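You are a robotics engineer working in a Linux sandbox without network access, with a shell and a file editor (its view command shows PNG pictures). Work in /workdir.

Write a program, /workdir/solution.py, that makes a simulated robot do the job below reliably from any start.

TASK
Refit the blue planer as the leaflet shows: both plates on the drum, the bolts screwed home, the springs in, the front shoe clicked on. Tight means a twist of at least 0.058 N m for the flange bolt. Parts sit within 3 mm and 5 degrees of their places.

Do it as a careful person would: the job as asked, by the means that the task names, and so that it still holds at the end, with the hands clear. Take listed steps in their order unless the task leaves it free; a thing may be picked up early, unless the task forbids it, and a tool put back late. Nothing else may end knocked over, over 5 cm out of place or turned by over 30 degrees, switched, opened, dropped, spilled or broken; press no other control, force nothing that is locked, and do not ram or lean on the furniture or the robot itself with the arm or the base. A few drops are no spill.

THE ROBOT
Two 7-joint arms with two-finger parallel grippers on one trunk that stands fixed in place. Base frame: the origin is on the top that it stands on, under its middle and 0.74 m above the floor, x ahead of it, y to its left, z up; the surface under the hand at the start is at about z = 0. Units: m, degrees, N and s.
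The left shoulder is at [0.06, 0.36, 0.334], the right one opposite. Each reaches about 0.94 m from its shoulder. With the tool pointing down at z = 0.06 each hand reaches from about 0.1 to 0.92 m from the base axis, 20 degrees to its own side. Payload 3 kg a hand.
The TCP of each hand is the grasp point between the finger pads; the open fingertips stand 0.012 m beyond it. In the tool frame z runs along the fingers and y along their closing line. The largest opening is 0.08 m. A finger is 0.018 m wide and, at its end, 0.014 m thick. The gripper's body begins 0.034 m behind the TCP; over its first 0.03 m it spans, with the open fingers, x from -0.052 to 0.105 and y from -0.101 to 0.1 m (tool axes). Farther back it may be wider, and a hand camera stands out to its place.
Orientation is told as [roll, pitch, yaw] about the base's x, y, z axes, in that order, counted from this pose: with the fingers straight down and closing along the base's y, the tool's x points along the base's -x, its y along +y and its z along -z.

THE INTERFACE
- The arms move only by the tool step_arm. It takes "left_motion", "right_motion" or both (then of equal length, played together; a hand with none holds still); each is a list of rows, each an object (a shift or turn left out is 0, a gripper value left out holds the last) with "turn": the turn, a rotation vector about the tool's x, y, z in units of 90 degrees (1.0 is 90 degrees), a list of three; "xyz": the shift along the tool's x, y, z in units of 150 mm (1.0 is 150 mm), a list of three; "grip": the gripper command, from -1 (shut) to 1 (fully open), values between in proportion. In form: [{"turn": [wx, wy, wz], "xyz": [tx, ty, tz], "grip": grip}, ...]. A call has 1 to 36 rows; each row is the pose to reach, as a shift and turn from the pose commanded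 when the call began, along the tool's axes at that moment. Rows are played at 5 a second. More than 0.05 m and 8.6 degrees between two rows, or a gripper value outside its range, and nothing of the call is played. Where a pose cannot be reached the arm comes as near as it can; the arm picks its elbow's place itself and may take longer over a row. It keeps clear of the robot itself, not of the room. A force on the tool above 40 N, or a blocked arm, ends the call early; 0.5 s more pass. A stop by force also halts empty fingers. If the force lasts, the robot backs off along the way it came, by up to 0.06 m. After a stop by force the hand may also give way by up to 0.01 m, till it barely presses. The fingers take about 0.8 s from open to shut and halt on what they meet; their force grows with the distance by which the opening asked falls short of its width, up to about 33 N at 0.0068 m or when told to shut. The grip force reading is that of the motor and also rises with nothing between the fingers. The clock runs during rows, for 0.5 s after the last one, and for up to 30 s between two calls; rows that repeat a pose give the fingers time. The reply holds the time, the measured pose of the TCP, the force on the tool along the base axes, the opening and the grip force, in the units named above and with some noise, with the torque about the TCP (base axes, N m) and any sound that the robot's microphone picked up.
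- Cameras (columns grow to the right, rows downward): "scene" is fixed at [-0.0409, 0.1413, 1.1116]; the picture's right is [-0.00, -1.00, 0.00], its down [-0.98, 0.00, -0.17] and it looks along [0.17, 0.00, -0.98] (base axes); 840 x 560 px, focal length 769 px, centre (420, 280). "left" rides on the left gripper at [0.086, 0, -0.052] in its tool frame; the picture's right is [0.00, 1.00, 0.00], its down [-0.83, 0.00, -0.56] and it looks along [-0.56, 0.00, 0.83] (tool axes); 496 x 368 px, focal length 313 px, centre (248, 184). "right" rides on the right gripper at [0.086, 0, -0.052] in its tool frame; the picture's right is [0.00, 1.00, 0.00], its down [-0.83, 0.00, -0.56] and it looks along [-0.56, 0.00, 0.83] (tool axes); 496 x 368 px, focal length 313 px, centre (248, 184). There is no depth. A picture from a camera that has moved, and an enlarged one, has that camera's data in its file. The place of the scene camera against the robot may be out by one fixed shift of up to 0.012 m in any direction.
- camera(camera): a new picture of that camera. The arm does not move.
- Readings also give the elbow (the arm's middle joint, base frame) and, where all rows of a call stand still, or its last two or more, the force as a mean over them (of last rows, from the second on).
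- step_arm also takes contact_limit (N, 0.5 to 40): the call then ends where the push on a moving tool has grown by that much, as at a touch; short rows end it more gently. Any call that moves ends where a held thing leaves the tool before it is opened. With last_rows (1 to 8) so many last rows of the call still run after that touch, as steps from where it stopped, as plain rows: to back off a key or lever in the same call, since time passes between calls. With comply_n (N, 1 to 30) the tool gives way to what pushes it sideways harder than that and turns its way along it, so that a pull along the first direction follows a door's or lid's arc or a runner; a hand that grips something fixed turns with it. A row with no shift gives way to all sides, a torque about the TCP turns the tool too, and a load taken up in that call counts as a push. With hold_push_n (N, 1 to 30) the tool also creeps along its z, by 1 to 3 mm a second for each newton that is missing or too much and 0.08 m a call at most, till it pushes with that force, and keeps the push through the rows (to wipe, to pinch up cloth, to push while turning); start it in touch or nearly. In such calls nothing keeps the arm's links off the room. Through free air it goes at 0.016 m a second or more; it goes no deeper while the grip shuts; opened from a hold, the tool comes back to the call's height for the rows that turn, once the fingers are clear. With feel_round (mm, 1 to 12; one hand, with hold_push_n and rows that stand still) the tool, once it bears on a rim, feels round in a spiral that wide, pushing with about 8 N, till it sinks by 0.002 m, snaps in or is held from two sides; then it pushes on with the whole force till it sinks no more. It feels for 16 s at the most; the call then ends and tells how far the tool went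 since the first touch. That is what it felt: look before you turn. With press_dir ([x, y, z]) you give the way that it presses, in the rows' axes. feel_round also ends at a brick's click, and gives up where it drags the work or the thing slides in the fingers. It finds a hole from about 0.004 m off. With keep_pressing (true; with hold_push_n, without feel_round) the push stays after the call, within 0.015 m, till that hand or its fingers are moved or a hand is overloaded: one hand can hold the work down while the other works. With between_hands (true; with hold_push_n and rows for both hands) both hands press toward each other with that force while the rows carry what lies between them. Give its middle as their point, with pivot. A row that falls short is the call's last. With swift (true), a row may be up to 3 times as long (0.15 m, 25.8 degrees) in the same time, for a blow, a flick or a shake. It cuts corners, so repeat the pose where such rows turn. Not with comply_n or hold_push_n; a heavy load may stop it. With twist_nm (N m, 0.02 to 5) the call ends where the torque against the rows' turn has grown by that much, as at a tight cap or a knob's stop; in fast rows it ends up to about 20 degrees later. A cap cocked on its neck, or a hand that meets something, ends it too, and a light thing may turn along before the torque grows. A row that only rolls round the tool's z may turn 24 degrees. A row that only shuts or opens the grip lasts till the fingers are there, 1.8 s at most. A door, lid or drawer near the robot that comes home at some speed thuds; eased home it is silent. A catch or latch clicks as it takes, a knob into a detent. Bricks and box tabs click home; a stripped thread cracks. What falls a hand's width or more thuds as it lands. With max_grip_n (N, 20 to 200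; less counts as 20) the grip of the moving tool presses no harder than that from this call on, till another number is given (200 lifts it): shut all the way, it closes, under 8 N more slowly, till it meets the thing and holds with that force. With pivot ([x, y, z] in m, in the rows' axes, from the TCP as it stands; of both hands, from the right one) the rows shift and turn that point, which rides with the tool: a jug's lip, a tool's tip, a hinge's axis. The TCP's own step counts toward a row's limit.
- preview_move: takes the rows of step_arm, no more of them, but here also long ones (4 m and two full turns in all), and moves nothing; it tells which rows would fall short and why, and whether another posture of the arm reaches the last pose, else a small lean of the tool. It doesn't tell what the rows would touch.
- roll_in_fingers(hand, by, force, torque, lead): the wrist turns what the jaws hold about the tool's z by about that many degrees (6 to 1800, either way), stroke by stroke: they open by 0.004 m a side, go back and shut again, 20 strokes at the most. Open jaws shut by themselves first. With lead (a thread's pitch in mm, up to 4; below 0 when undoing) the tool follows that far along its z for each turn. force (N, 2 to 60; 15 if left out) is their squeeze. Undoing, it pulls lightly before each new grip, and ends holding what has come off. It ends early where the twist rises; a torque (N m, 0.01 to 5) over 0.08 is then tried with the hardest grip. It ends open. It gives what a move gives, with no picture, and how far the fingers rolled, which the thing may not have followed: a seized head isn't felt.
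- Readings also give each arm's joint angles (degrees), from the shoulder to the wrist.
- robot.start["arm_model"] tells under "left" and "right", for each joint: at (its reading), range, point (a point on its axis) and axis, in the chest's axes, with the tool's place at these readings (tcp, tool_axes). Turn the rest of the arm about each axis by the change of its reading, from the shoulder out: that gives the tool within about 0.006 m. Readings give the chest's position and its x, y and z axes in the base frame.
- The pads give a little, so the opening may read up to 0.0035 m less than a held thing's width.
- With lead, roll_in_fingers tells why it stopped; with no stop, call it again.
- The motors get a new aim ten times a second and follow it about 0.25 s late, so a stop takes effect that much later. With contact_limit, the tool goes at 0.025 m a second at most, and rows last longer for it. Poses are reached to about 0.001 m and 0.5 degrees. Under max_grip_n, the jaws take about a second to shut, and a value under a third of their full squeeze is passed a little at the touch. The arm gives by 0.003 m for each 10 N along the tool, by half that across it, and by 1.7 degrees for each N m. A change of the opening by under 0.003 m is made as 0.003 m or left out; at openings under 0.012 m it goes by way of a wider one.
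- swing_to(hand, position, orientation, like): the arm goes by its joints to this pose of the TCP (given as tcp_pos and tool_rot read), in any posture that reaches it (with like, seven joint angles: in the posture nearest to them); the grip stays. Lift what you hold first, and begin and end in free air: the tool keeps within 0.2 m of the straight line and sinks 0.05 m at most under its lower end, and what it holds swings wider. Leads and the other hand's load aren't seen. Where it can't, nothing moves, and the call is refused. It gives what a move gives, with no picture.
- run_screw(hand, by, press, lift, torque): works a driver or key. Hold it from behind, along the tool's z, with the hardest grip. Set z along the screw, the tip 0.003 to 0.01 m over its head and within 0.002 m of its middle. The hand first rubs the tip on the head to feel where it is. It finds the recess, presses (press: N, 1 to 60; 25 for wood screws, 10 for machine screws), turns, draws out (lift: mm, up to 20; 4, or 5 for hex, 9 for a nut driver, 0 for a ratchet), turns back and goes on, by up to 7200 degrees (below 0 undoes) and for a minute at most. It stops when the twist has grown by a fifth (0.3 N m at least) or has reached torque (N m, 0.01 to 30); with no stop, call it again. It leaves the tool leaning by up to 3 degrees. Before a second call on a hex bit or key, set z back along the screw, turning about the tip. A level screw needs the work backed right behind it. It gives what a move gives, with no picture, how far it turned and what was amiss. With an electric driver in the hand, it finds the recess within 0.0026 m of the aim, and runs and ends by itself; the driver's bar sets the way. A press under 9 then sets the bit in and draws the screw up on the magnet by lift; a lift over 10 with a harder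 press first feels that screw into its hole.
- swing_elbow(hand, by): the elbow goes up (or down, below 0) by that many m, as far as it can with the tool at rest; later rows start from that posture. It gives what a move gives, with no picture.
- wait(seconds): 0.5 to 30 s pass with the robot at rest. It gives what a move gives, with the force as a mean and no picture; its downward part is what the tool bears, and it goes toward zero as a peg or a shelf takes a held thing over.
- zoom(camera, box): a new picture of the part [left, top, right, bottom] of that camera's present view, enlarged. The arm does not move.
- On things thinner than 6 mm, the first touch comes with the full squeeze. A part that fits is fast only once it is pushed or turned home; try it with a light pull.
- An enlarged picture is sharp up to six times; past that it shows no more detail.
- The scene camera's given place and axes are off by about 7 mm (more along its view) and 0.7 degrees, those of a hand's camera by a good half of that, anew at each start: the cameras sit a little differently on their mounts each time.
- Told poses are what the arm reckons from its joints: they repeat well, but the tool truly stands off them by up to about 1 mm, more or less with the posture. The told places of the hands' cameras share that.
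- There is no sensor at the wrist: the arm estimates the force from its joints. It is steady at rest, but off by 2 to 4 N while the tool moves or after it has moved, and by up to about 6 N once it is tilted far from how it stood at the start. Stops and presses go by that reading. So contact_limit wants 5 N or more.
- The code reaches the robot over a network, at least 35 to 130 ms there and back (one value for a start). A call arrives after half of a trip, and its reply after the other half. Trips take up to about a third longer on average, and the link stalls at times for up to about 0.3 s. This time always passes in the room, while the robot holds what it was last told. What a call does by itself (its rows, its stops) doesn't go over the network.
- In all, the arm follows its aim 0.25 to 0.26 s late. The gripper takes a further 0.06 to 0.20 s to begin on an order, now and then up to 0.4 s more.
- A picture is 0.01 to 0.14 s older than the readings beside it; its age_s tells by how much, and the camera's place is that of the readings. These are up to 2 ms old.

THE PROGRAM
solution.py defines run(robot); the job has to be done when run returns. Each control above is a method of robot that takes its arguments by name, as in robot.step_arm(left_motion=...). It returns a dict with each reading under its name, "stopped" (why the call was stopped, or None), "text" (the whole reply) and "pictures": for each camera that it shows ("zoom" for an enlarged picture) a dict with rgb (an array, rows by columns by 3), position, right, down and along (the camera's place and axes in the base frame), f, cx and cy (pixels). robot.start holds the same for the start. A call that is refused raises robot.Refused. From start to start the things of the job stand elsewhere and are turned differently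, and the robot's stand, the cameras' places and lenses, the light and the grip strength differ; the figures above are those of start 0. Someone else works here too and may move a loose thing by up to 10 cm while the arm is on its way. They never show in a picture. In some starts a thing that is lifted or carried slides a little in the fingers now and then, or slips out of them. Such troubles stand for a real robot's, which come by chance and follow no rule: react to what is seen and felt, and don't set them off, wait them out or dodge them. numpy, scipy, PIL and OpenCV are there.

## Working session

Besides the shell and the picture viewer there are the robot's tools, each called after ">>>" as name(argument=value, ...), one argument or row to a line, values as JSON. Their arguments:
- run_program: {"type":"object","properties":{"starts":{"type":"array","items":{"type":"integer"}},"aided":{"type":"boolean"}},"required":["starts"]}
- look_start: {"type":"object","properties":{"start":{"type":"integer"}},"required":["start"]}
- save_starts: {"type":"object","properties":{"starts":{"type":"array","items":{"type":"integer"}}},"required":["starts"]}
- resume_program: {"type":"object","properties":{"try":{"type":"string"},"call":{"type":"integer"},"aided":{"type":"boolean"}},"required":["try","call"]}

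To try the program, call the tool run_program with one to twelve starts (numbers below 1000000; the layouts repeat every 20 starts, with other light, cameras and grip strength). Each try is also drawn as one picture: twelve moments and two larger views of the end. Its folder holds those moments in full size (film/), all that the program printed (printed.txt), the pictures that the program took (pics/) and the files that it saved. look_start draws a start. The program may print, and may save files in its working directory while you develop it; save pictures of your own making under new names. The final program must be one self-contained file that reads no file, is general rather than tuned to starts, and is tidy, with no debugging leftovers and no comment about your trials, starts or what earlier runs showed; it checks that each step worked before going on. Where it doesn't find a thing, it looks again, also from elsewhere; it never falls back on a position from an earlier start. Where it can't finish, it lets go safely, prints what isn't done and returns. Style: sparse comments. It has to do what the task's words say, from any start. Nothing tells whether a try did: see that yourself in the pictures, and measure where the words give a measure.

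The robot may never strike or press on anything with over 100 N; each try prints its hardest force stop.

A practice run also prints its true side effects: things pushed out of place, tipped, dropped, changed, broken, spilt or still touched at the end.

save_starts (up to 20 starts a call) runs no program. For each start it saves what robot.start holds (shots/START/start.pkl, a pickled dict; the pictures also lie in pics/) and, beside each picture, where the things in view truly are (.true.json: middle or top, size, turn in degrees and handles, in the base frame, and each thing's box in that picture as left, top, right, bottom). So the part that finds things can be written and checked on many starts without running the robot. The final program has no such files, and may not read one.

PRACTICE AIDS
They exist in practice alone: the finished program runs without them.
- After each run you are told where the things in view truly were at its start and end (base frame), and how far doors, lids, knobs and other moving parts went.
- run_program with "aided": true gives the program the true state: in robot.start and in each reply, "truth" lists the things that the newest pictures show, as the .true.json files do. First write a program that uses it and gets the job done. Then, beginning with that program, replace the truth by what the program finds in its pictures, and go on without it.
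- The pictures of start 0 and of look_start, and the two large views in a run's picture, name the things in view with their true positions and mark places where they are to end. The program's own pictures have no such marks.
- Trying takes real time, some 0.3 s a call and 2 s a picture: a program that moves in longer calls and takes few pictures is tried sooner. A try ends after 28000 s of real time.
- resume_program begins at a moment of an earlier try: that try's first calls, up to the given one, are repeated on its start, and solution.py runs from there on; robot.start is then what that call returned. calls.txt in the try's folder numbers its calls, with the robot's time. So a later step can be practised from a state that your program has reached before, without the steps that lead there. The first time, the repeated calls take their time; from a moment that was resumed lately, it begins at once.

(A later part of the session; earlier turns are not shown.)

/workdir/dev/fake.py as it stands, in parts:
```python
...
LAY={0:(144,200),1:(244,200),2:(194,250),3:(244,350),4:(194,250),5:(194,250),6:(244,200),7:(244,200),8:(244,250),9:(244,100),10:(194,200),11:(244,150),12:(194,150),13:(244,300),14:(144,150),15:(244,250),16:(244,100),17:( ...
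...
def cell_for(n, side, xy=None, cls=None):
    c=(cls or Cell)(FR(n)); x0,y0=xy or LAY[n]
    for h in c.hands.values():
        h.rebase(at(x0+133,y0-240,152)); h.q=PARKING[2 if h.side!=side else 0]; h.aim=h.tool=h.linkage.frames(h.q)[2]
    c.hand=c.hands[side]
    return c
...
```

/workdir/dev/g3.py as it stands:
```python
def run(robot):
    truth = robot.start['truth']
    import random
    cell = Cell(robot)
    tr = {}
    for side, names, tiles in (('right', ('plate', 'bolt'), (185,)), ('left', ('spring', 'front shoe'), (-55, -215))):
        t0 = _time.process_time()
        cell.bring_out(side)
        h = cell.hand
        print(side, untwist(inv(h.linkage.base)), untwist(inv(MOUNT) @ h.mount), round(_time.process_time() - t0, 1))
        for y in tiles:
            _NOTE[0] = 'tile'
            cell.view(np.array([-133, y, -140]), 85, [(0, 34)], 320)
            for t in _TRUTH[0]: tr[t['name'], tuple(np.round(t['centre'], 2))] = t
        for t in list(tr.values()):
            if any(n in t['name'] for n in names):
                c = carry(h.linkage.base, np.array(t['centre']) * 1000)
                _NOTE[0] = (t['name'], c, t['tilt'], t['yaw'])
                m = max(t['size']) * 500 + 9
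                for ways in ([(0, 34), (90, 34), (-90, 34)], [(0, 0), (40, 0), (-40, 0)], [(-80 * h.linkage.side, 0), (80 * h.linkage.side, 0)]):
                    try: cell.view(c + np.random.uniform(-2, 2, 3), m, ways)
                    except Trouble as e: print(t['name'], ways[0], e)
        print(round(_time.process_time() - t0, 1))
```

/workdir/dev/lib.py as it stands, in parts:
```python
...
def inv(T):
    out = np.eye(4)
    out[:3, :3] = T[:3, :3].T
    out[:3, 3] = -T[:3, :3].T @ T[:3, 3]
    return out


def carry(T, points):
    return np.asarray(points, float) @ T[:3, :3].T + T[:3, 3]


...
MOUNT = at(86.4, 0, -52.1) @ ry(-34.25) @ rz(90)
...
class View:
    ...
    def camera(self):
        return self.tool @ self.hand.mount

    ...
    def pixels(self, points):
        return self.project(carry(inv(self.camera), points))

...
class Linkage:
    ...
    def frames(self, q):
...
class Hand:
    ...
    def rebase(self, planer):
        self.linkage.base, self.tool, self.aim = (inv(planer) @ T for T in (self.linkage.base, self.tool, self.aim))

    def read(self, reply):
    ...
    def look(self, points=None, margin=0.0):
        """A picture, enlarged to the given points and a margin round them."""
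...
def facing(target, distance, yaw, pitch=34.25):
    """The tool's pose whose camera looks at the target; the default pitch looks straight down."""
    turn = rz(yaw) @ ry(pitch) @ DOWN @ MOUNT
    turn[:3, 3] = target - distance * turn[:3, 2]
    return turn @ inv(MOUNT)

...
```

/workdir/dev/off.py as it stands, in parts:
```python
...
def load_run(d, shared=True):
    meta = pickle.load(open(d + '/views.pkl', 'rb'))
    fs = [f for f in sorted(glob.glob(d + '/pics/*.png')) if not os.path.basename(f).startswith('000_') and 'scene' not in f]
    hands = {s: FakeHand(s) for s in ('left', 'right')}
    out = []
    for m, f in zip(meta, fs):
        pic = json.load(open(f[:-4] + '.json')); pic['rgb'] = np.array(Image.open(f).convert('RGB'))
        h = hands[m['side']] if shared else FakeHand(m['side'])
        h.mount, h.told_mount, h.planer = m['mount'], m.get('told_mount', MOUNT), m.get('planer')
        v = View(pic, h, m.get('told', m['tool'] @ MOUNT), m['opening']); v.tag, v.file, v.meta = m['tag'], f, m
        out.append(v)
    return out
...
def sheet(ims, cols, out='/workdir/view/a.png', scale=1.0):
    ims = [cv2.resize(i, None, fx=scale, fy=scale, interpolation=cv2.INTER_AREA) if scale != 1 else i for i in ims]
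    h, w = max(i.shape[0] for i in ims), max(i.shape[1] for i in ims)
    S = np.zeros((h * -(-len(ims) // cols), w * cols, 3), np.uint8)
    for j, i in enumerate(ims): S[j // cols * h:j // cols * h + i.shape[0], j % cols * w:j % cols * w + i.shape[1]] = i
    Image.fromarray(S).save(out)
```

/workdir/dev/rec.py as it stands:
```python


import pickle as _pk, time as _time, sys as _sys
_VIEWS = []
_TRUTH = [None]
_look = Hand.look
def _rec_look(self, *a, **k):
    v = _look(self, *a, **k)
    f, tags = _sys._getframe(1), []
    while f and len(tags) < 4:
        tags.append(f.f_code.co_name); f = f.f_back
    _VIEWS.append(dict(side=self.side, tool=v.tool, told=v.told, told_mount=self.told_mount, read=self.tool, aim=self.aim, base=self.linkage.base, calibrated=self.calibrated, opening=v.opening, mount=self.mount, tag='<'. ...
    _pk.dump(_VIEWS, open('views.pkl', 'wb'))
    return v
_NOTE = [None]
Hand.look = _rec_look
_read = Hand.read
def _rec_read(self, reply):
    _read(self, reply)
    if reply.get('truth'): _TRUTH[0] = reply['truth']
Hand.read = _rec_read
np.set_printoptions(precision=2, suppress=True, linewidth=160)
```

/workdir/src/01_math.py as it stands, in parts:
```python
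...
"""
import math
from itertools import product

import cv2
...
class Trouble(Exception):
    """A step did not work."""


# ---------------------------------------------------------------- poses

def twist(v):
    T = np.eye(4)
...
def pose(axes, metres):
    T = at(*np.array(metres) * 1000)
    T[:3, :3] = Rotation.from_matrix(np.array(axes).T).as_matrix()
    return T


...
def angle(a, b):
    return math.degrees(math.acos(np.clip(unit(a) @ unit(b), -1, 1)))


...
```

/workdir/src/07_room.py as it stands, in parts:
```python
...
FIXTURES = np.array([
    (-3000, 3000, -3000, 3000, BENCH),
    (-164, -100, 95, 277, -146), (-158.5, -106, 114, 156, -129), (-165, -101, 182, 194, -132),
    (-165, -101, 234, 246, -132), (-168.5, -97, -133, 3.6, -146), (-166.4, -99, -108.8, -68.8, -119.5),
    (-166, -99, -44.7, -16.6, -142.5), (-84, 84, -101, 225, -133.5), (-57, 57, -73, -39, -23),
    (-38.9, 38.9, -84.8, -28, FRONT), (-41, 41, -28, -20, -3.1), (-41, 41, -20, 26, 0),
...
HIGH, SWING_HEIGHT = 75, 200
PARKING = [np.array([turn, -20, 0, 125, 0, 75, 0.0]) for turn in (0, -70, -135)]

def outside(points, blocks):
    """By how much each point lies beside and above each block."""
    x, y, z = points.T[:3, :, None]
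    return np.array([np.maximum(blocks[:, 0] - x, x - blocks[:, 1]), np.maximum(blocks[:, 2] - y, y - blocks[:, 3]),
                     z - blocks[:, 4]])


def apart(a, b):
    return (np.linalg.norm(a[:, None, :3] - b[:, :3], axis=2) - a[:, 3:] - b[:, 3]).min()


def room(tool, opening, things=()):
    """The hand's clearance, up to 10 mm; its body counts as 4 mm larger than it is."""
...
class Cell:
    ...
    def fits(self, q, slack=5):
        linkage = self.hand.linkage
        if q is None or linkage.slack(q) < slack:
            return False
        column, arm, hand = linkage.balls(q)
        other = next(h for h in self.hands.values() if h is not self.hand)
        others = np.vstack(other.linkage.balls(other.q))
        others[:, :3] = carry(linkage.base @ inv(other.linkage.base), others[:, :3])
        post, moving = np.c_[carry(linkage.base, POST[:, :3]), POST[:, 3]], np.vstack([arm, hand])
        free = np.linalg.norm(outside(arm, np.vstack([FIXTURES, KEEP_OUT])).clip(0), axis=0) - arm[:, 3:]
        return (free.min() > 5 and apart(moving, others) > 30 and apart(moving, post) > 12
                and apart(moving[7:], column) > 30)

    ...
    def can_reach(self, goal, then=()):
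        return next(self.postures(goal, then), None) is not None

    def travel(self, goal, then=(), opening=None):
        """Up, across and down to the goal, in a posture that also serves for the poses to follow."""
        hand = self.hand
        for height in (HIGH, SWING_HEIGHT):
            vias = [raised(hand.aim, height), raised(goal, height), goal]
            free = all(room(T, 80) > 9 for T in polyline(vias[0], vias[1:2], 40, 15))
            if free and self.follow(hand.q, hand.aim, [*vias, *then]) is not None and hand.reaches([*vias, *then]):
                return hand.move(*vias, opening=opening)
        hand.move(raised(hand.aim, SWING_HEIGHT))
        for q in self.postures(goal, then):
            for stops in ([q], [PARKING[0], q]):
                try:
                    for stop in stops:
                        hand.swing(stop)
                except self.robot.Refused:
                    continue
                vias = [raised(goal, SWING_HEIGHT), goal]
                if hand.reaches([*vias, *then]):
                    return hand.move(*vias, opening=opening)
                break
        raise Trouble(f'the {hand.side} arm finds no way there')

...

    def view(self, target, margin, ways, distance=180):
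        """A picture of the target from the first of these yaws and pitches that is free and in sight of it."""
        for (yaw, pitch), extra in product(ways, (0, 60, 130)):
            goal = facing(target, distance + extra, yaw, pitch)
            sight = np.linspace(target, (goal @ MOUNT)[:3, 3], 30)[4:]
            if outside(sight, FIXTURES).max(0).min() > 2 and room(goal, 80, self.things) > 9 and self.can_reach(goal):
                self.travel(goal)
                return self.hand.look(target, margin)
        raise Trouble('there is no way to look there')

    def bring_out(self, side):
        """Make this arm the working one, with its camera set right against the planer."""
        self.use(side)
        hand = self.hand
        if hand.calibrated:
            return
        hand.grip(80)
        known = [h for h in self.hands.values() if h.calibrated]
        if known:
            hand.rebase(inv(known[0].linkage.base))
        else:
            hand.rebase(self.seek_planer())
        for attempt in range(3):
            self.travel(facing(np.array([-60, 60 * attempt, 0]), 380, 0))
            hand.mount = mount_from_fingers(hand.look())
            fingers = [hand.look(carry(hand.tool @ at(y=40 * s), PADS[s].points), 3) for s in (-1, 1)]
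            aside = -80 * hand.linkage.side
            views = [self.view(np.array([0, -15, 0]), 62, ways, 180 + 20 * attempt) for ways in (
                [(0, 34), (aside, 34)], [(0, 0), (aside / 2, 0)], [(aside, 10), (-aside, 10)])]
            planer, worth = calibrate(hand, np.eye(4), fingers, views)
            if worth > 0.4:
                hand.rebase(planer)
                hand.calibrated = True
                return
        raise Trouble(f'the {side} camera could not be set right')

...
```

```bash
cd /workdir && python3 - <<'EOF'
s=open('/workdir/src/07_room.py').read()
s=s.replace('''PARKING = [np.array([turn, -20, 0, 125, 0, 75, 0.0]) for turn in (0, -70, -135)]''',
'''PARKING = np.array([(0, -20, 0, 125, 0, 75, 0), (-70, -20, 0, 125, 0, 75, 0), (-135, 0, 0, 125, 0, 55, 0)], float)
WAYS = sorted(product(range(-150, 181, 30), (34.25, 17, 0, 50, -15)),
              key=lambda way: abs(way[1] - 34.25) + 0.15 * abs(way[0]) + 0.3 * abs(way[1]))''')
old=s[s.index('    def view(self'):s.index('    def bring_out')]
new='''    def view(self, target, margin, distance=180, unlike=(), ways=WAYS):
        """A picture of the target from the first yaw and pitch that is free and differs from earlier views."""
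        for extra, (yaw, pitch) in product((0, 100), ways):
            goal = facing(target, distance + extra, yaw, pitch)
            eye = (goal @ MOUNT)[:3, 3]
            if (all(angle(eye - target, v.camera[:3, 3] - target) > 27 for v in unlike)
                    and outside(np.linspace(target, eye, 30)[4:], FIXTURES).max(0).min() > 2
                    and room(goal, 80, self.things) > 9 and self.can_reach(goal)):
                with suppress(NoWay):
                    self.travel(goal)
                    return self.hand.look(target, margin)
        raise NoWay('there is no way to look there')

'''
s=s.replace(old,new)
s=s.replace("self.view(np.array([0, -15, 0]), 62, ways, 180 + 20 * attempt) for ways in (","self.view(np.array([0, -15, 0]), 62, 180 + 20 * attempt, ways=ways) for ways in (")
s=s.replace("raise Trouble(f'the {hand.side} arm finds no way there')","raise NoWay(f'the {hand.side} arm finds no way there')")
s=s.replace("apart(moving, others) > 30","apart(moving, others) > 24")
open('/workdir/src/07_room.py','w').write(s)
s=open('/workdir/src/01_math.py').read()
s=s.replace('''    """A step did not work."""
''','''    """A step did not work."""


class NoWay(Trouble):
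    """The arm cannot get to a pose."""
''').replace('import math\n','import math\nfrom contextlib import suppress\n')
open('/workdir/src/01_math.py','w').write(s)
s=open('/workdir/dev/g3.py').read()
s=s.replace("85, [(0, 34)], 320)","85, 320)")
old=s[s.index("                for ways in"):s.index("        print(round(_time")]
s=s.replace(old,'''                vs = []
                for k in range(2 + ('spring' in t['name'] or 'bolt' in t['name']) * (t['tilt'] > 3)):
                    try: vs.append(cell.view(c + np.random.uniform(-2, 2, 3), m, unlike=vs))
                    except Trouble as e: print(t['name'], e)
''')
open('/workdir/dev/g3.py','w').write(s)
s=open('/workdir/dev/off.py').read()
s=s.replace("h.mount, h.told_mount, h.planer = m['mount'], m.get('told_mount', MOUNT), m.get('planer')","h.mount, h.told_mount, h.planer, h.base = m['mount'], m.get('told_mount', MOUNT), m.get('planer'), m.get('base')")
s=s.replace("v.tag, v.file, v.meta = m['tag'], f, m","v.tag, v.file, v.meta, v.note = m['tag'], f, m, m.get('note')")
open('/workdir/dev/off.py','w').write(s)
EOF
dev/build.sh dev/rec.py dev/g3.py; cat > dev/t.py <<'EOF'
from fake import *
print(WAYS[:12])
for n in (0,16,14):
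    c=cell_for(n,'left')
    print([c.hand.linkage.frames(q)[2][:3,3]+[LAY[n][0]+133,LAY[n][1]-240,152] for q in PARKING])
    for yaw,p in WAYS:
        g=facing(np.array([-133,-215,-140]),320,yaw,p)
        if c.can_reach(g): print(n,yaw,p); break
EOF
python3 dev/t.py
```

```text
[(0, 34.25), (-30, 34.25), (30, 34.25), (-60, 34.25), (60, 34.25), (0, 17), (-90, 34.25), (90, 34.25), (-30, 17), (30, 17), (-120, 34.25), (120, 34.25)]
[array([509.7 , 360.25, 432.56]), array([213.66, 782.79, 432.56]), array([-316.63,  736.5 ,  290.43])]
0 0 34.25
[array([509.65, 359.85, 432.74]), array([213.77, 782.51, 432.74]), array([-316.54,  736.43,  290.61])]
16 30 34.25
[array([509.75, 359.93, 432.61]), array([213.87, 782.44, 432.61]), array([-316.33,  736.29,  290.46])]
14 0 50
```

>>> run_program(
  starts=[0,16,3,4,6,17],
  aided=true,
)

```text
start 0: the program ran to its end; ended at 195 s after 116 calls; force stops 0; side effects: none; picture: runs/028_start0/film.png
truly, at the start (base frame, m): setting plate middle [0.144, 0.2, 0.021], turned -90.0 degrees; drum clamp plate middle [0.144, 0.148, 0.022], turned -90.0 degrees; shoe spring middle [0.147, -0.101, 0.014], turned -87.0 degrees; shoe spring middle [0.163, -0.071, 0.014], turned -90.0 degrees; flange bolt middle [0.091, 0.134, 0.007], turned -62.0 degrees; flange bolt middle [0.161, 0.105, 0.022], turned -90.0 degrees; flange bolt middle [0.146, 0.081, 0.022], turned -90.0 degrees; front shoe middle [0.14, -0.2, 0.014], turned -84.0 degrees; planer leaflet middle [0.477, 0.329, 0.133], turned -83.0 degrees
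truly, at the end (base frame, m): setting plate middle [0.144, 0.2, 0.021], turned -90.0 degrees; drum clamp plate middle [0.144, 0.148, 0.022], turned -90.0 degrees; shoe spring middle [0.147, -0.101, 0.014], turned -87.0 degrees; shoe spring middle [0.163, -0.071, 0.014], turned -90.0 degrees; flange bolt middle [0.091, 0.134, 0.007], turned -62.0 degrees; flange bolt middle [0.161, 0.105, 0.022], turned -90.0 degrees; flange bolt middle [0.146, 0.081, 0.022], turned -90.0 degrees; front shoe middle [0.14, -0.2, 0.014], turned -84.0 degrees; pivot nut middle [0.277, -0.42, 0.049], turned -90.0 degrees; new bar middle [0.277, -0.54, 0.042], turned -90.0 degrees; split bar middle [0.142, -0.53, 0.02], turned -90.0 degrees; latch leaflet middle [0.521, -0.53, 0.133], turned -90.0 degrees
right [276.9  -40.18 152.07   0.01   0.02  -0.02] [ 1.06  1.7   1.84 -0.02  0.49 -0.24] 5.3
dead bolt there is no way to look there
dead bolt there is no way to look there
23.6
left [276.33 -38.78 151.98   0.08  -0.03  -0.37] [ 0.85  4.24 -7.84  0.05 -0.12  0.09] 1.7
3.8

start 16: the program ran to its end; ended at 161 s after 104 calls; force stops 0; side effects: none; picture: runs/028_start16/film.png
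truly, at the start (base frame, m): setting plate middle [0.244, 0.1, 0.021], turned -90.0 degrees; drum clamp plate middle [0.244, 0.048, 0.022], turned -90.0 degrees; shoe spring middle [0.223, -0.196, 0.014], turned -80.0 degrees; shoe spring middle [0.263, -0.171, 0.014], turned -90.0 degrees; flange bolt middle [0.231, 0.005, 0.022], turned -90.0 degrees; flange bolt middle [0.261, 0.005, 0.022], turned -90.0 degrees; flange bolt middle [0.246, -0.019, 0.022], turned -90.0 degrees; front shoe middle [0.241, -0.286, 0.018], turned 133.0 degrees; planer leaflet middle [0.619, 0.196, 0.133], turned -94.0 degrees; pivot nut middle [0.377, -0.52, 0.049], turned -90.0 degrees
truly, at the end (base frame, m): setting plate middle [0.244, 0.1, 0.021], turned -90.0 degrees; drum clamp plate middle [0.244, 0.048, 0.022], turned -90.0 degrees; shoe spring middle [0.223, -0.196, 0.014], turned -80.0 degrees; shoe spring middle [0.263, -0.171, 0.014], turned -90.0 degrees; flange bolt middle [0.231, 0.005, 0.022], turned -90.0 degrees; flange bolt middle [0.261, 0.005, 0.022], turned -90.0 degrees; flange bolt middle [0.246, -0.019, 0.022], turned -90.0 degrees; front shoe middle [0.241, -0.286, 0.018], turned 133.0 degrees; pivot nut middle [0.377, -0.52, 0.049], turned -90.0 degrees; split bar middle [0.242, -0.63, 0.02], turned -90.0 degrees; new bar middle [0.377, -0.64, 0.042], turned -90.0 degrees
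right [ 376.3  -140.21  151.67   -0.01    0.      0.13] [-0.42 -0.54 -0.05  0.07  0.24 -0.12] 4.7
5.4
left [ 376.58 -139.08  151.74    0.      0.02    0.  ] [ 1.56  3.3   4.04  0.13 -0.53  0.13] 1.8
3.3

start 3: the program ran to its end; ended at 180 s after 117 calls; force stops 0; side effects: none; picture: runs/028_start3/film.png
truly, at the start (base frame, m): setting plate middle [0.244, 0.35, 0.021], turned -90.0 degrees; drum clamp plate middle [0.244, 0.298, 0.022], turned -90.0 degrees; shoe spring middle [0.225, 0.079, 0.014], turned -90.0 degrees; flange bolt middle [0.231, 0.255, 0.022], turned -90.0 degrees; flange bolt middle [0.261, 0.255, 0.022], turned -90.0 degrees; flange bolt middle [0.246, 0.231, 0.022], turned -90.0 degrees; front shoe middle [0.31, -0.099, 0.017], turned 109.0 degrees; planer leaflet middle [0.541, 0.495, 0.133], turned -79.0 degrees
truly, at the end (base frame, m): setting plate middle [0.244, 0.35, 0.021], turned -90.0 degrees; drum clamp plate middle [0.244, 0.298, 0.022], turned -90.0 degrees; shoe spring middle [0.225, 0.079, 0.014], turned -90.0 degrees; shoe spring middle [0.268, 0.055, 0.014], turned -92.0 degrees; flange bolt middle [0.231, 0.255, 0.022], turned -90.0 degrees; flange bolt middle [0.261, 0.255, 0.022], turned -90.0 degrees; flange bolt middle [0.246, 0.231, 0.022], turned -90.0 degrees; front shoe middle [0.31, -0.099, 0.017], turned 109.0 degrees; pivot nut middle [0.377, -0.27, 0.049], turned -90.0 degrees; split bar middle [0.242, -0.38, 0.02], turned -90.0 degrees; new bar middle [0.377, -0.39, 0.042], turned -90.0 degrees; latch leaflet middle [0.621, -0.38, 0.133], turned -90.0 degrees
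right [377.23 110.31 151.92  -0.    -0.02   0.01] [-1.5  -3.04  0.64  0.26 -0.03 -0.08] 5.1
10.2
left [377.76 109.75 152.28  -0.05  -0.06   0.03] [-3.31 -0.79 12.41 -0.3   0.05 -0.04] 1.5
2.4

start 4: the program ran to its end; ended at 194 s after 120 calls; force stops 0; side effects: none; picture: runs/028_start4/film.png
truly, at the start (base frame, m): setting plate middle [0.194, 0.25, 0.021], turned -90.0 degrees; drum clamp plate middle [0.194, 0.198, 0.022], turned -90.0 degrees; shoe spring middle [0.175, -0.021, 0.014], turned -90.0 degrees; shoe spring middle [0.213, -0.021, 0.014], turned -90.0 degrees; flange bolt middle [0.181, 0.155, 0.022], turned -90.0 degrees; flange bolt middle [0.211, 0.155, 0.022], turned -90.0 degrees; flange bolt middle [0.216, 0.12, 0.022], turned 29.0 degrees; front shoe middle [0.194, -0.079, 0.025], turned -90.0 degrees; planer leaflet middle [0.545, 0.333, 0.133], turned -80.0 degrees
truly, at the end (base frame, m): setting plate middle [0.194, 0.25, 0.021], turned -90.0 degrees; drum clamp plate middle [0.194, 0.198, 0.022], turned -90.0 degrees; shoe spring middle [0.175, -0.021, 0.014], turned -90.0 degrees; shoe spring middle [0.213, -0.021, 0.014], turned -90.0 degrees; flange bolt middle [0.181, 0.155, 0.022], turned -90.0 degrees; flange bolt middle [0.211, 0.155, 0.022], turned -90.0 degrees; flange bolt middle [0.216, 0.12, 0.022], turned 29.0 degrees; front shoe middle [0.194, -0.079, 0.025], turned -90.0 degrees; pivot nut middle [0.327, -0.37, 0.049], turned -90.0 degrees; split bar middle [0.192, -0.48, 0.02], turned -90.0 degrees; new bar middle [0.327, -0.49, 0.042], turned -90.0 degrees
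right [327.33   9.88 151.65  -0.     0.01  -0.  ] [-2.98 -1.15  4.63 -0.09  0.16  0.28] 4.4
6.0
left [325.73   9.84 151.65  -0.01   0.02  -0.04] [-0.94  0.11 -6.29 -0.3  -0.12  0.25] 1.9
3.1

start 6: the program ran to its end; ended at 175 s after 107 calls; force stops 0; side effects: none; picture: runs/028_start6/film.png
truly, at the start (base frame, m): setting plate middle [0.244, 0.2, 0.021], turned -90.0 degrees; drum clamp plate middle [0.244, 0.148, 0.022], turned -90.0 degrees; shoe spring middle [0.25, -0.101, 0.014], turned -88.0 degrees; shoe spring middle [0.263, -0.071, 0.014], turned -90.0 degrees; flange bolt middle [0.231, 0.105, 0.022], turned -90.0 degrees; flange bolt middle [0.261, 0.105, 0.022], turned -90.0 degrees; flange bolt middle [0.246, 0.081, 0.022], turned -90.0 degrees; front shoe middle [0.251, -0.185, 0.02], turned -179.0 degrees; planer leaflet middle [0.557, 0.299, 0.133], turned -73.0 degrees
truly, at the end (base frame, m): setting plate middle [0.244, 0.2, 0.021], turned -90.0 degrees; drum clamp plate middle [0.244, 0.148, 0.022], turned -90.0 degrees; shoe spring middle [0.25, -0.101, 0.014], turned -88.0 degrees; shoe spring middle [0.263, -0.071, 0.014], turned -90.0 degrees; flange bolt middle [0.231, 0.105, 0.022], turned -90.0 degrees; flange bolt middle [0.261, 0.105, 0.022], turned -90.0 degrees; flange bolt middle [0.246, 0.081, 0.022], turned -90.0 degrees; front shoe middle [0.251, -0.185, 0.02], turned -179.0 degrees; pivot nut middle [0.377, -0.42, 0.049], turned -90.0 degrees; split bar middle [0.242, -0.53, 0.02], turned -90.0 degrees; new bar middle [0.377, -0.54, 0.042], turned -90.0 degrees
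right [376.93 -39.22 152.56   0.06   0.     0.23] [ 3.78 -1.27 -6.5  -0.04  0.24  0.02] 5.1
6.0
left [377.99 -40.04 152.34   0.01  -0.02   0.13] [ 0.4  -1.55  4.14  0.09 -0.22 -0.35] 1.6
2.2

start 17: the program ran to its end; ended at 164 s after 108 calls; force stops 0; side effects: none; picture: runs/028_start17/film.png
truly, at the start (base frame, m): setting plate middle [0.144, 0.2, 0.021], turned -90.0 degrees; drum clamp plate middle [0.144, 0.148, 0.022], turned -90.0 degrees; front shoe middle [0.142, -0.193, 0.017], turned 68.0 degrees; planer leaflet middle [0.517, 0.324, 0.133], turned -90.0 degrees
truly, at the end (base frame, m): setting plate middle [0.144, 0.2, 0.021], turned -90.0 degrees; drum clamp plate middle [0.144, 0.148, 0.022], turned -90.0 degrees; shoe spring middle [0.125, -0.096, 0.014], turned -92.0 degrees; shoe spring middle [0.163, -0.071, 0.014], turned -90.0 degrees; flange bolt middle [0.131, 0.105, 0.022], turned -90.0 degrees; flange bolt middle [0.161, 0.105, 0.022], turned -90.0 degrees; flange bolt middle [0.146, 0.081, 0.022], turned -90.0 degrees; front shoe middle [0.142, -0.193, 0.017], turned 68.0 degrees; pivot nut middle [0.277, -0.42, 0.049], turned -90.0 degrees; split bar middle [0.142, -0.53, 0.02], turned -90.0 degrees; new bar middle [0.277, -0.54, 0.042], turned -90.0 degrees; latch leaflet middle [0.521, -0.53, 0.133], turned -90.0 degrees
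right [277.01 -40.33 151.4   -0.01   0.03  -0.29] [-0.63  4.04  2.92 -0.2   0.11  0.41] 4.2
6.0
left [276.28 -40.08 152.17  -0.07   0.04  -0.11] [ 0.1   0.68  1.82  0.26 -0.11  0.36] 1.6
3.6
```

```bash
cd /workdir
cat > dev/t.py <<'EOF'
from off import *
ims=[]
for n in (0,4,17):
    vs=load_run(f'runs/028_start{n}')
    ims+=[v.rgb for v in vs if isinstance(v.note,tuple) and v.note[0] in('flange bolt','shoe spring') and v.meta['calibrated']][:10]
sheet(ims,5,scale=0.8)
EOF
python3 dev/t.py
```

```text
(no output)
```

View /workdir/view/a.png

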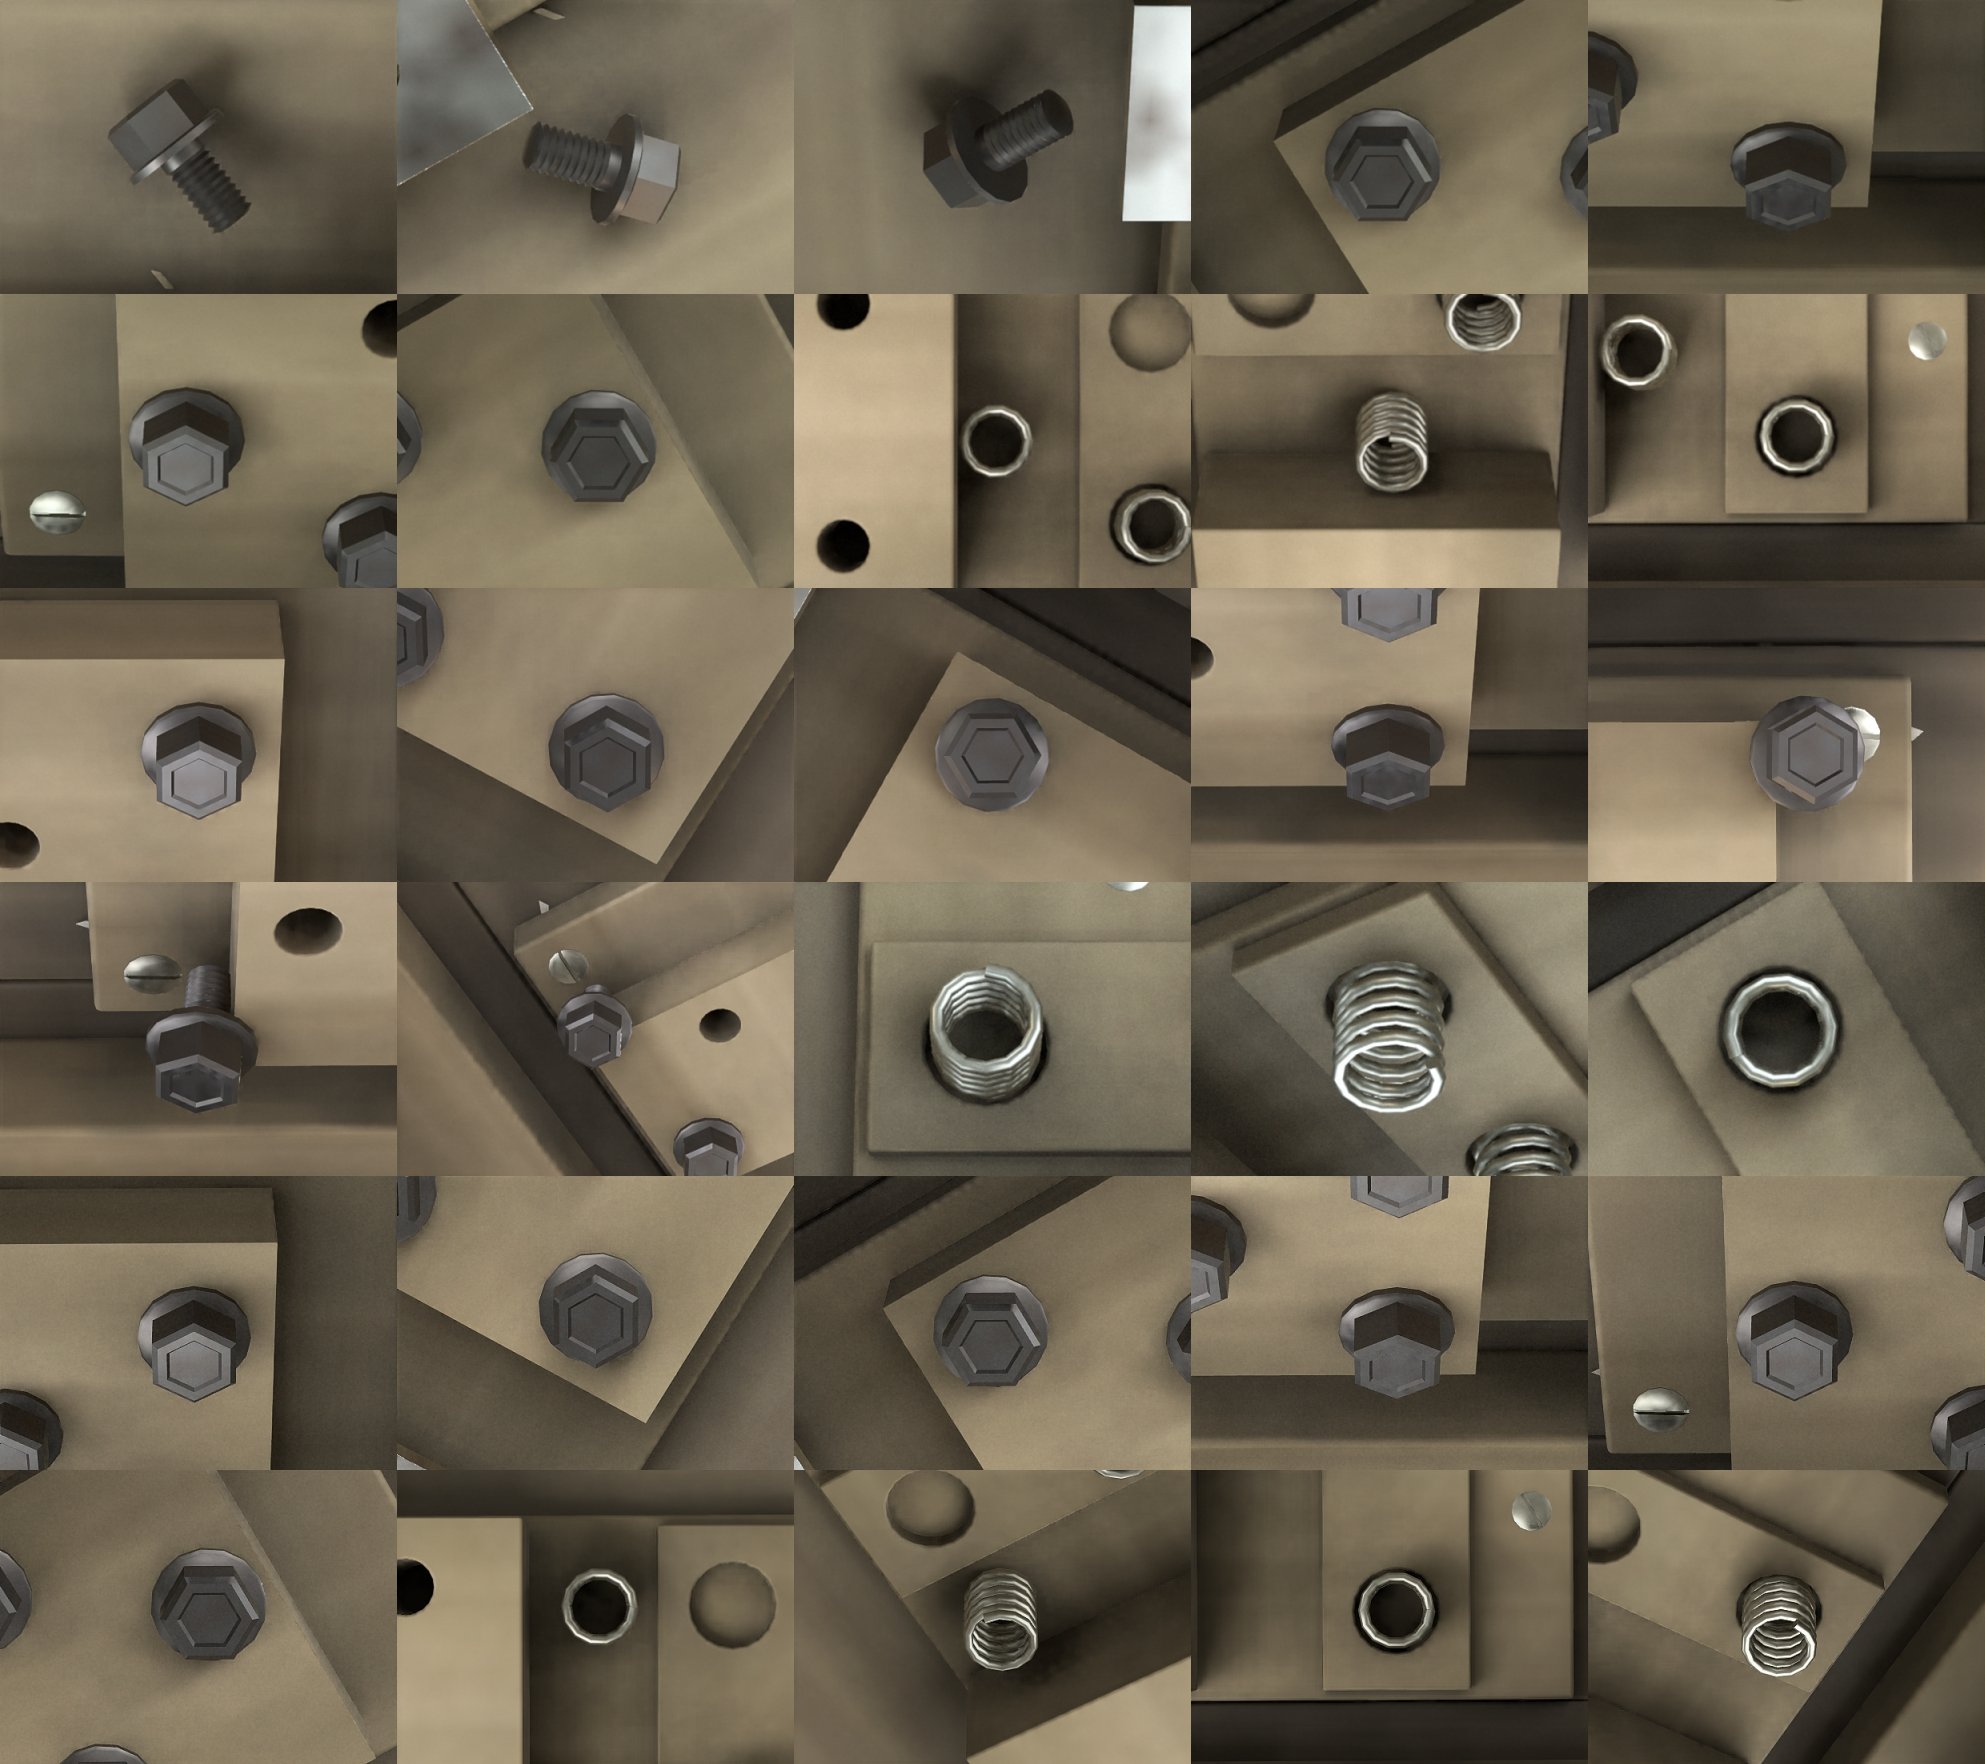

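```bash
cd /workdir && cat > dev/t.py <<'EOF'
from off import *
ims=[]
def crop(v,c,r):
    uv=v.pixels(c); d=carry(inv(v.camera),c)[2]; h=r*v.f/d
    M=np.array([[330/h,0,330-uv[0]*330/h],[0,330/h,330-uv[1]*330/h]])
    return cv2.warpAffine(v.rgb,M,(660,660),flags=cv2.INTER_CUBIC)
vs=[v for v in load_run('runs/028_start0') if isinstance(v.note,tuple) and v.note[0]=='flange bolt']
ims+=[crop(v,v.note[1],13) for v in vs[:2]]
for n in (4,3,16):
    vs=[v for v in load_run(f'runs/028_start{n}') if isinstance(v.note,tuple) and v.note[0]=='shoe spring' and v.meta['calibrated']]
    ims+=[crop(v,v.note[1],13) for v in (vs[1],vs[3])][:1+(n==4)]
sheet(ims,3)
EOF
python3 dev/t.py
```

```text
(no output)
```

View /workdir/view/a.png

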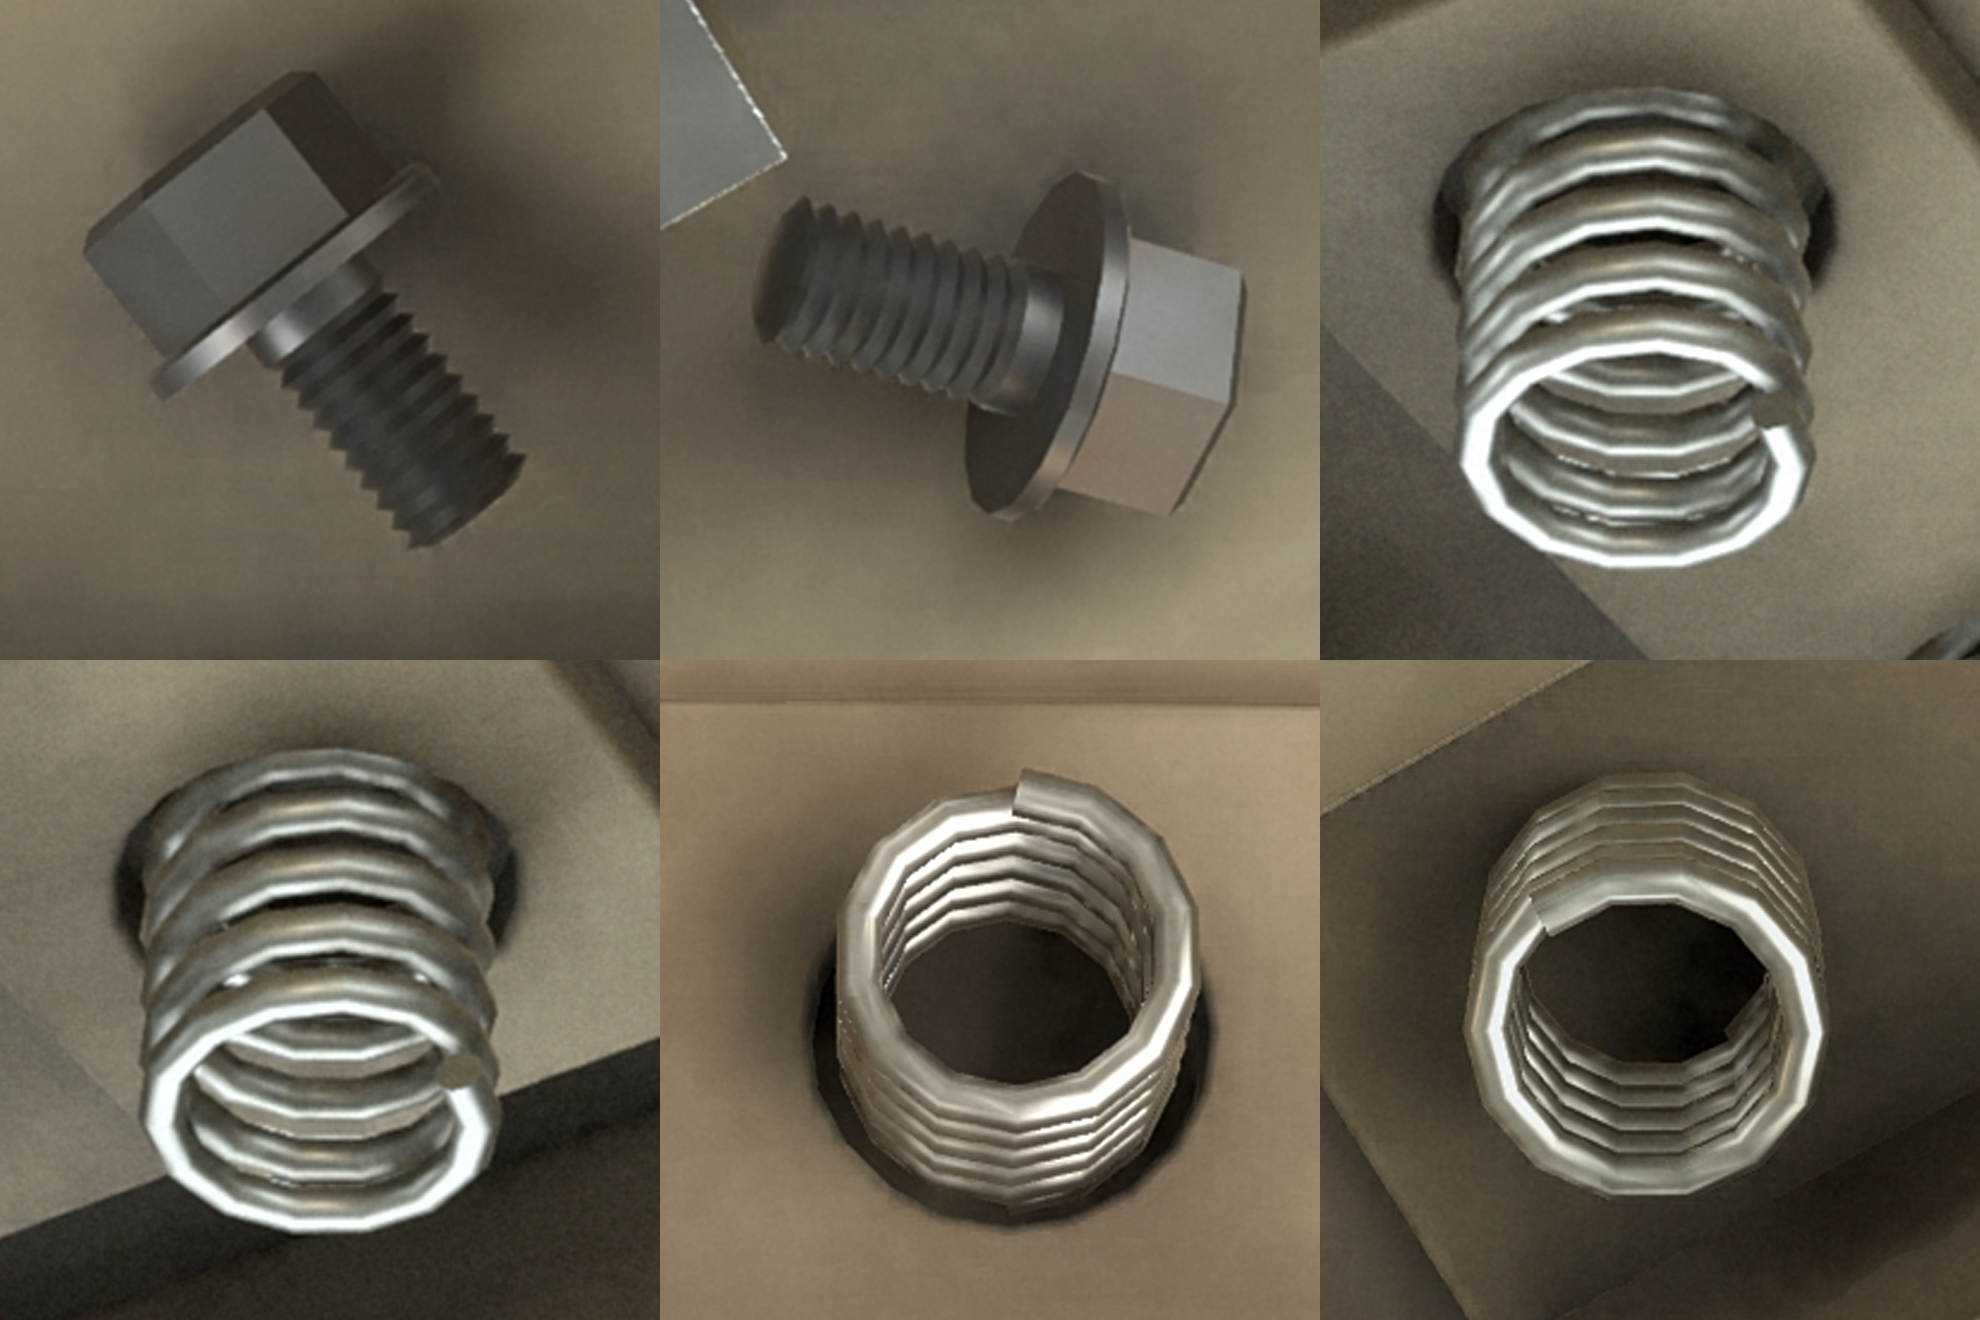

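```bash
cd /workdir && cat > dev/t.py <<'EOF'
from off import *
ims=[]
for n in (0,16,3,4,6,17):
    vs=load_run(f'runs/028_start{n}')
    ims+=[v.rgb for v in vs if isinstance(v.note,tuple) and v.note[0]=='front shoe' and v.meta['calibrated']][:2]
for n in (0,3,4):
    vs=load_run(f'runs/028_start{n}')
    ims+=[v.rgb for v in vs if isinstance(v.note,tuple) and 'plate' in v.note[0] and v.meta['calibrated']][:4]
sheet(ims,6,scale=0.66)
EOF
python3 dev/t.py
```

```text
(no output)
```

View /workdir/view/a.png

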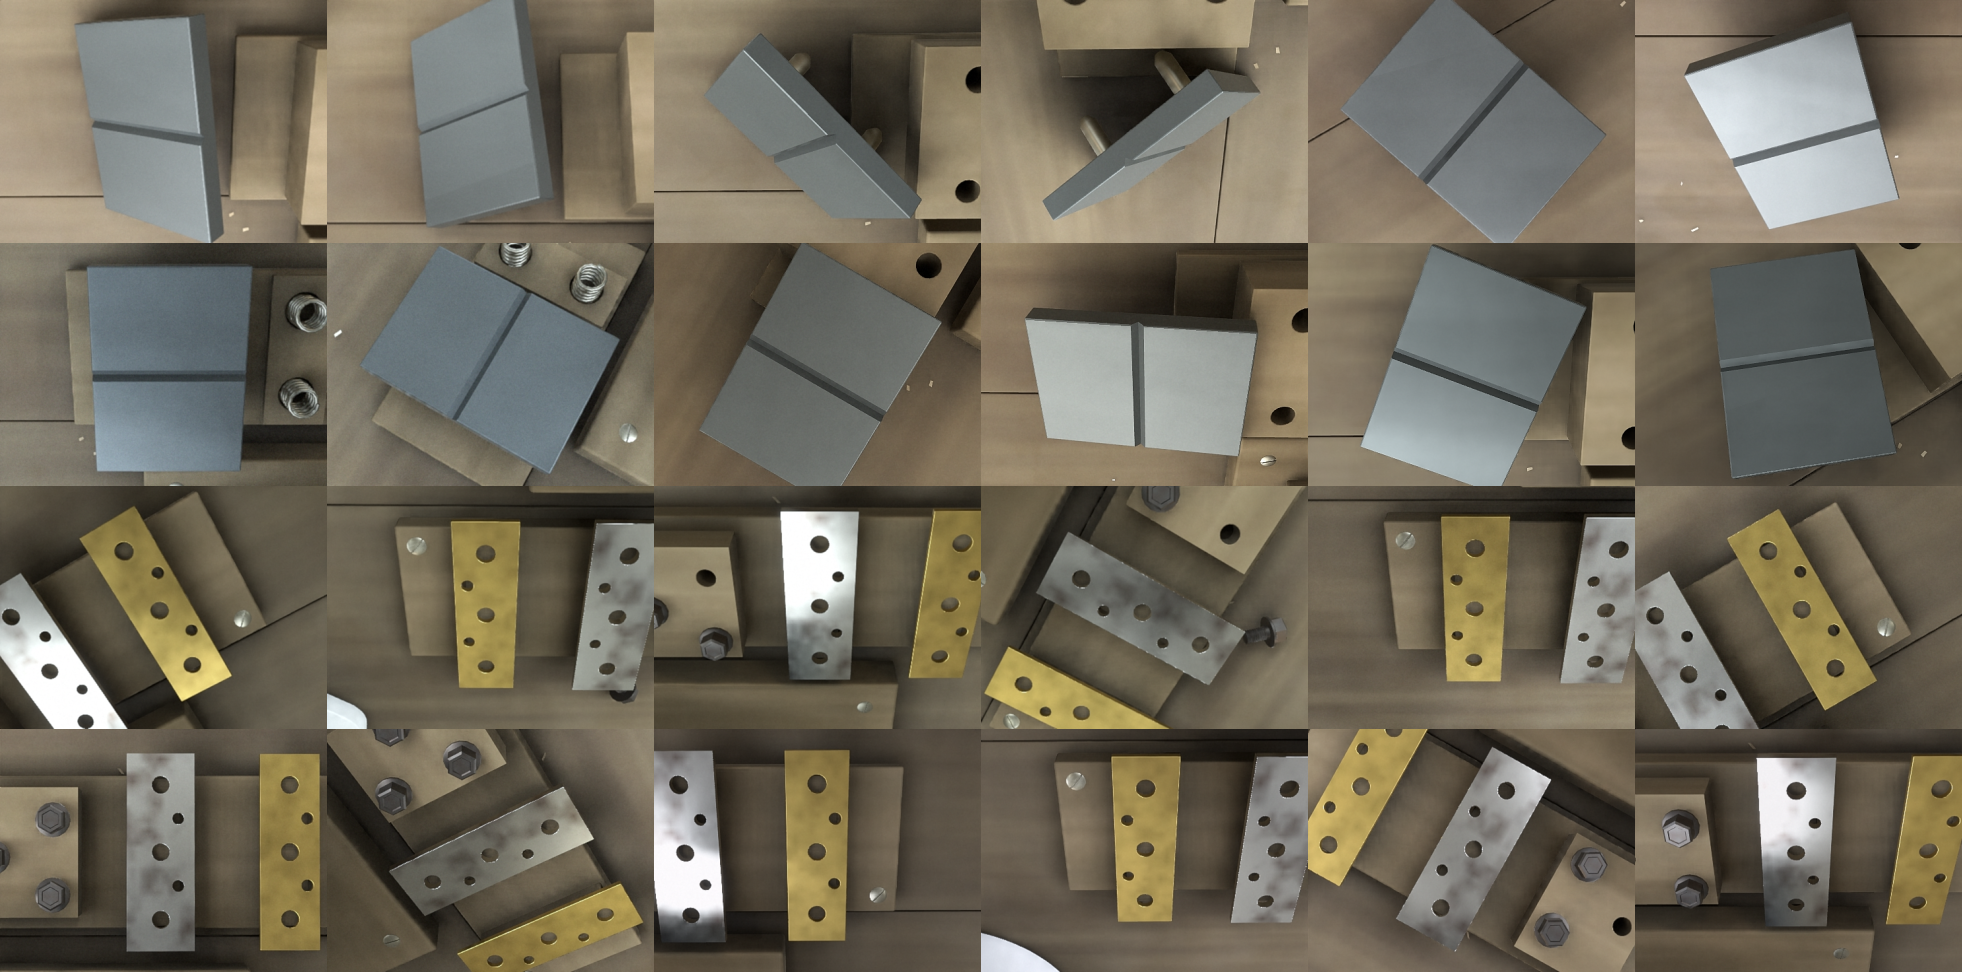

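```bash
cd /workdir && cat > dev/t.py <<'EOF'
from off import *
ims=[]
for n in (0,16,3,4,6,17):
    vs=[v for v in load_run(f'runs/028_start{n}') if v.note=='tile']
    for v in vs[:2]:
        t=np.log(cv2.GaussianBlur(v.rgb.astype(np.float32),(0,0),1.2)+3)
        w=t[...,0]-t[...,2]; g=t[...,1]-(t[...,0]+t[...,2])/2
        m=np.median(w); print(n,round(m,2),round(np.median(g),2),np.percentile(w,[10,90]))
        c=cv2.applyColorMap(np.clip(128+(w-m)*350,0,255).astype(np.uint8),cv2.COLORMAP_JET)[...,::-1]
        ims+=[v.rgb,c]
sheet(ims,4,scale=0.9)
EOF
python3 dev/t.py
```

```text
0 0.28 0.06 [0.24 0.38]
0 0.31 0.04 [0.26 0.35]
16 0.36 0.05 [0.33 0.45]
16 0.31 0.05 [0.26 0.35]
3 0.27 0.05 [0.23 0.36]
3 0.32 0.03 [0.29 0.37]
4 0.26 0.03 [0.23 0.36]
4 0.2 0.04 [-0.18  0.26]
6 0.45 0.06 [0.41 0.54]
6 0.41 0.05 [0.25 0.47]
17 0.28 0.05 [0.24 0.36]
17 0.31 0.05 [0.18 0.36]
```

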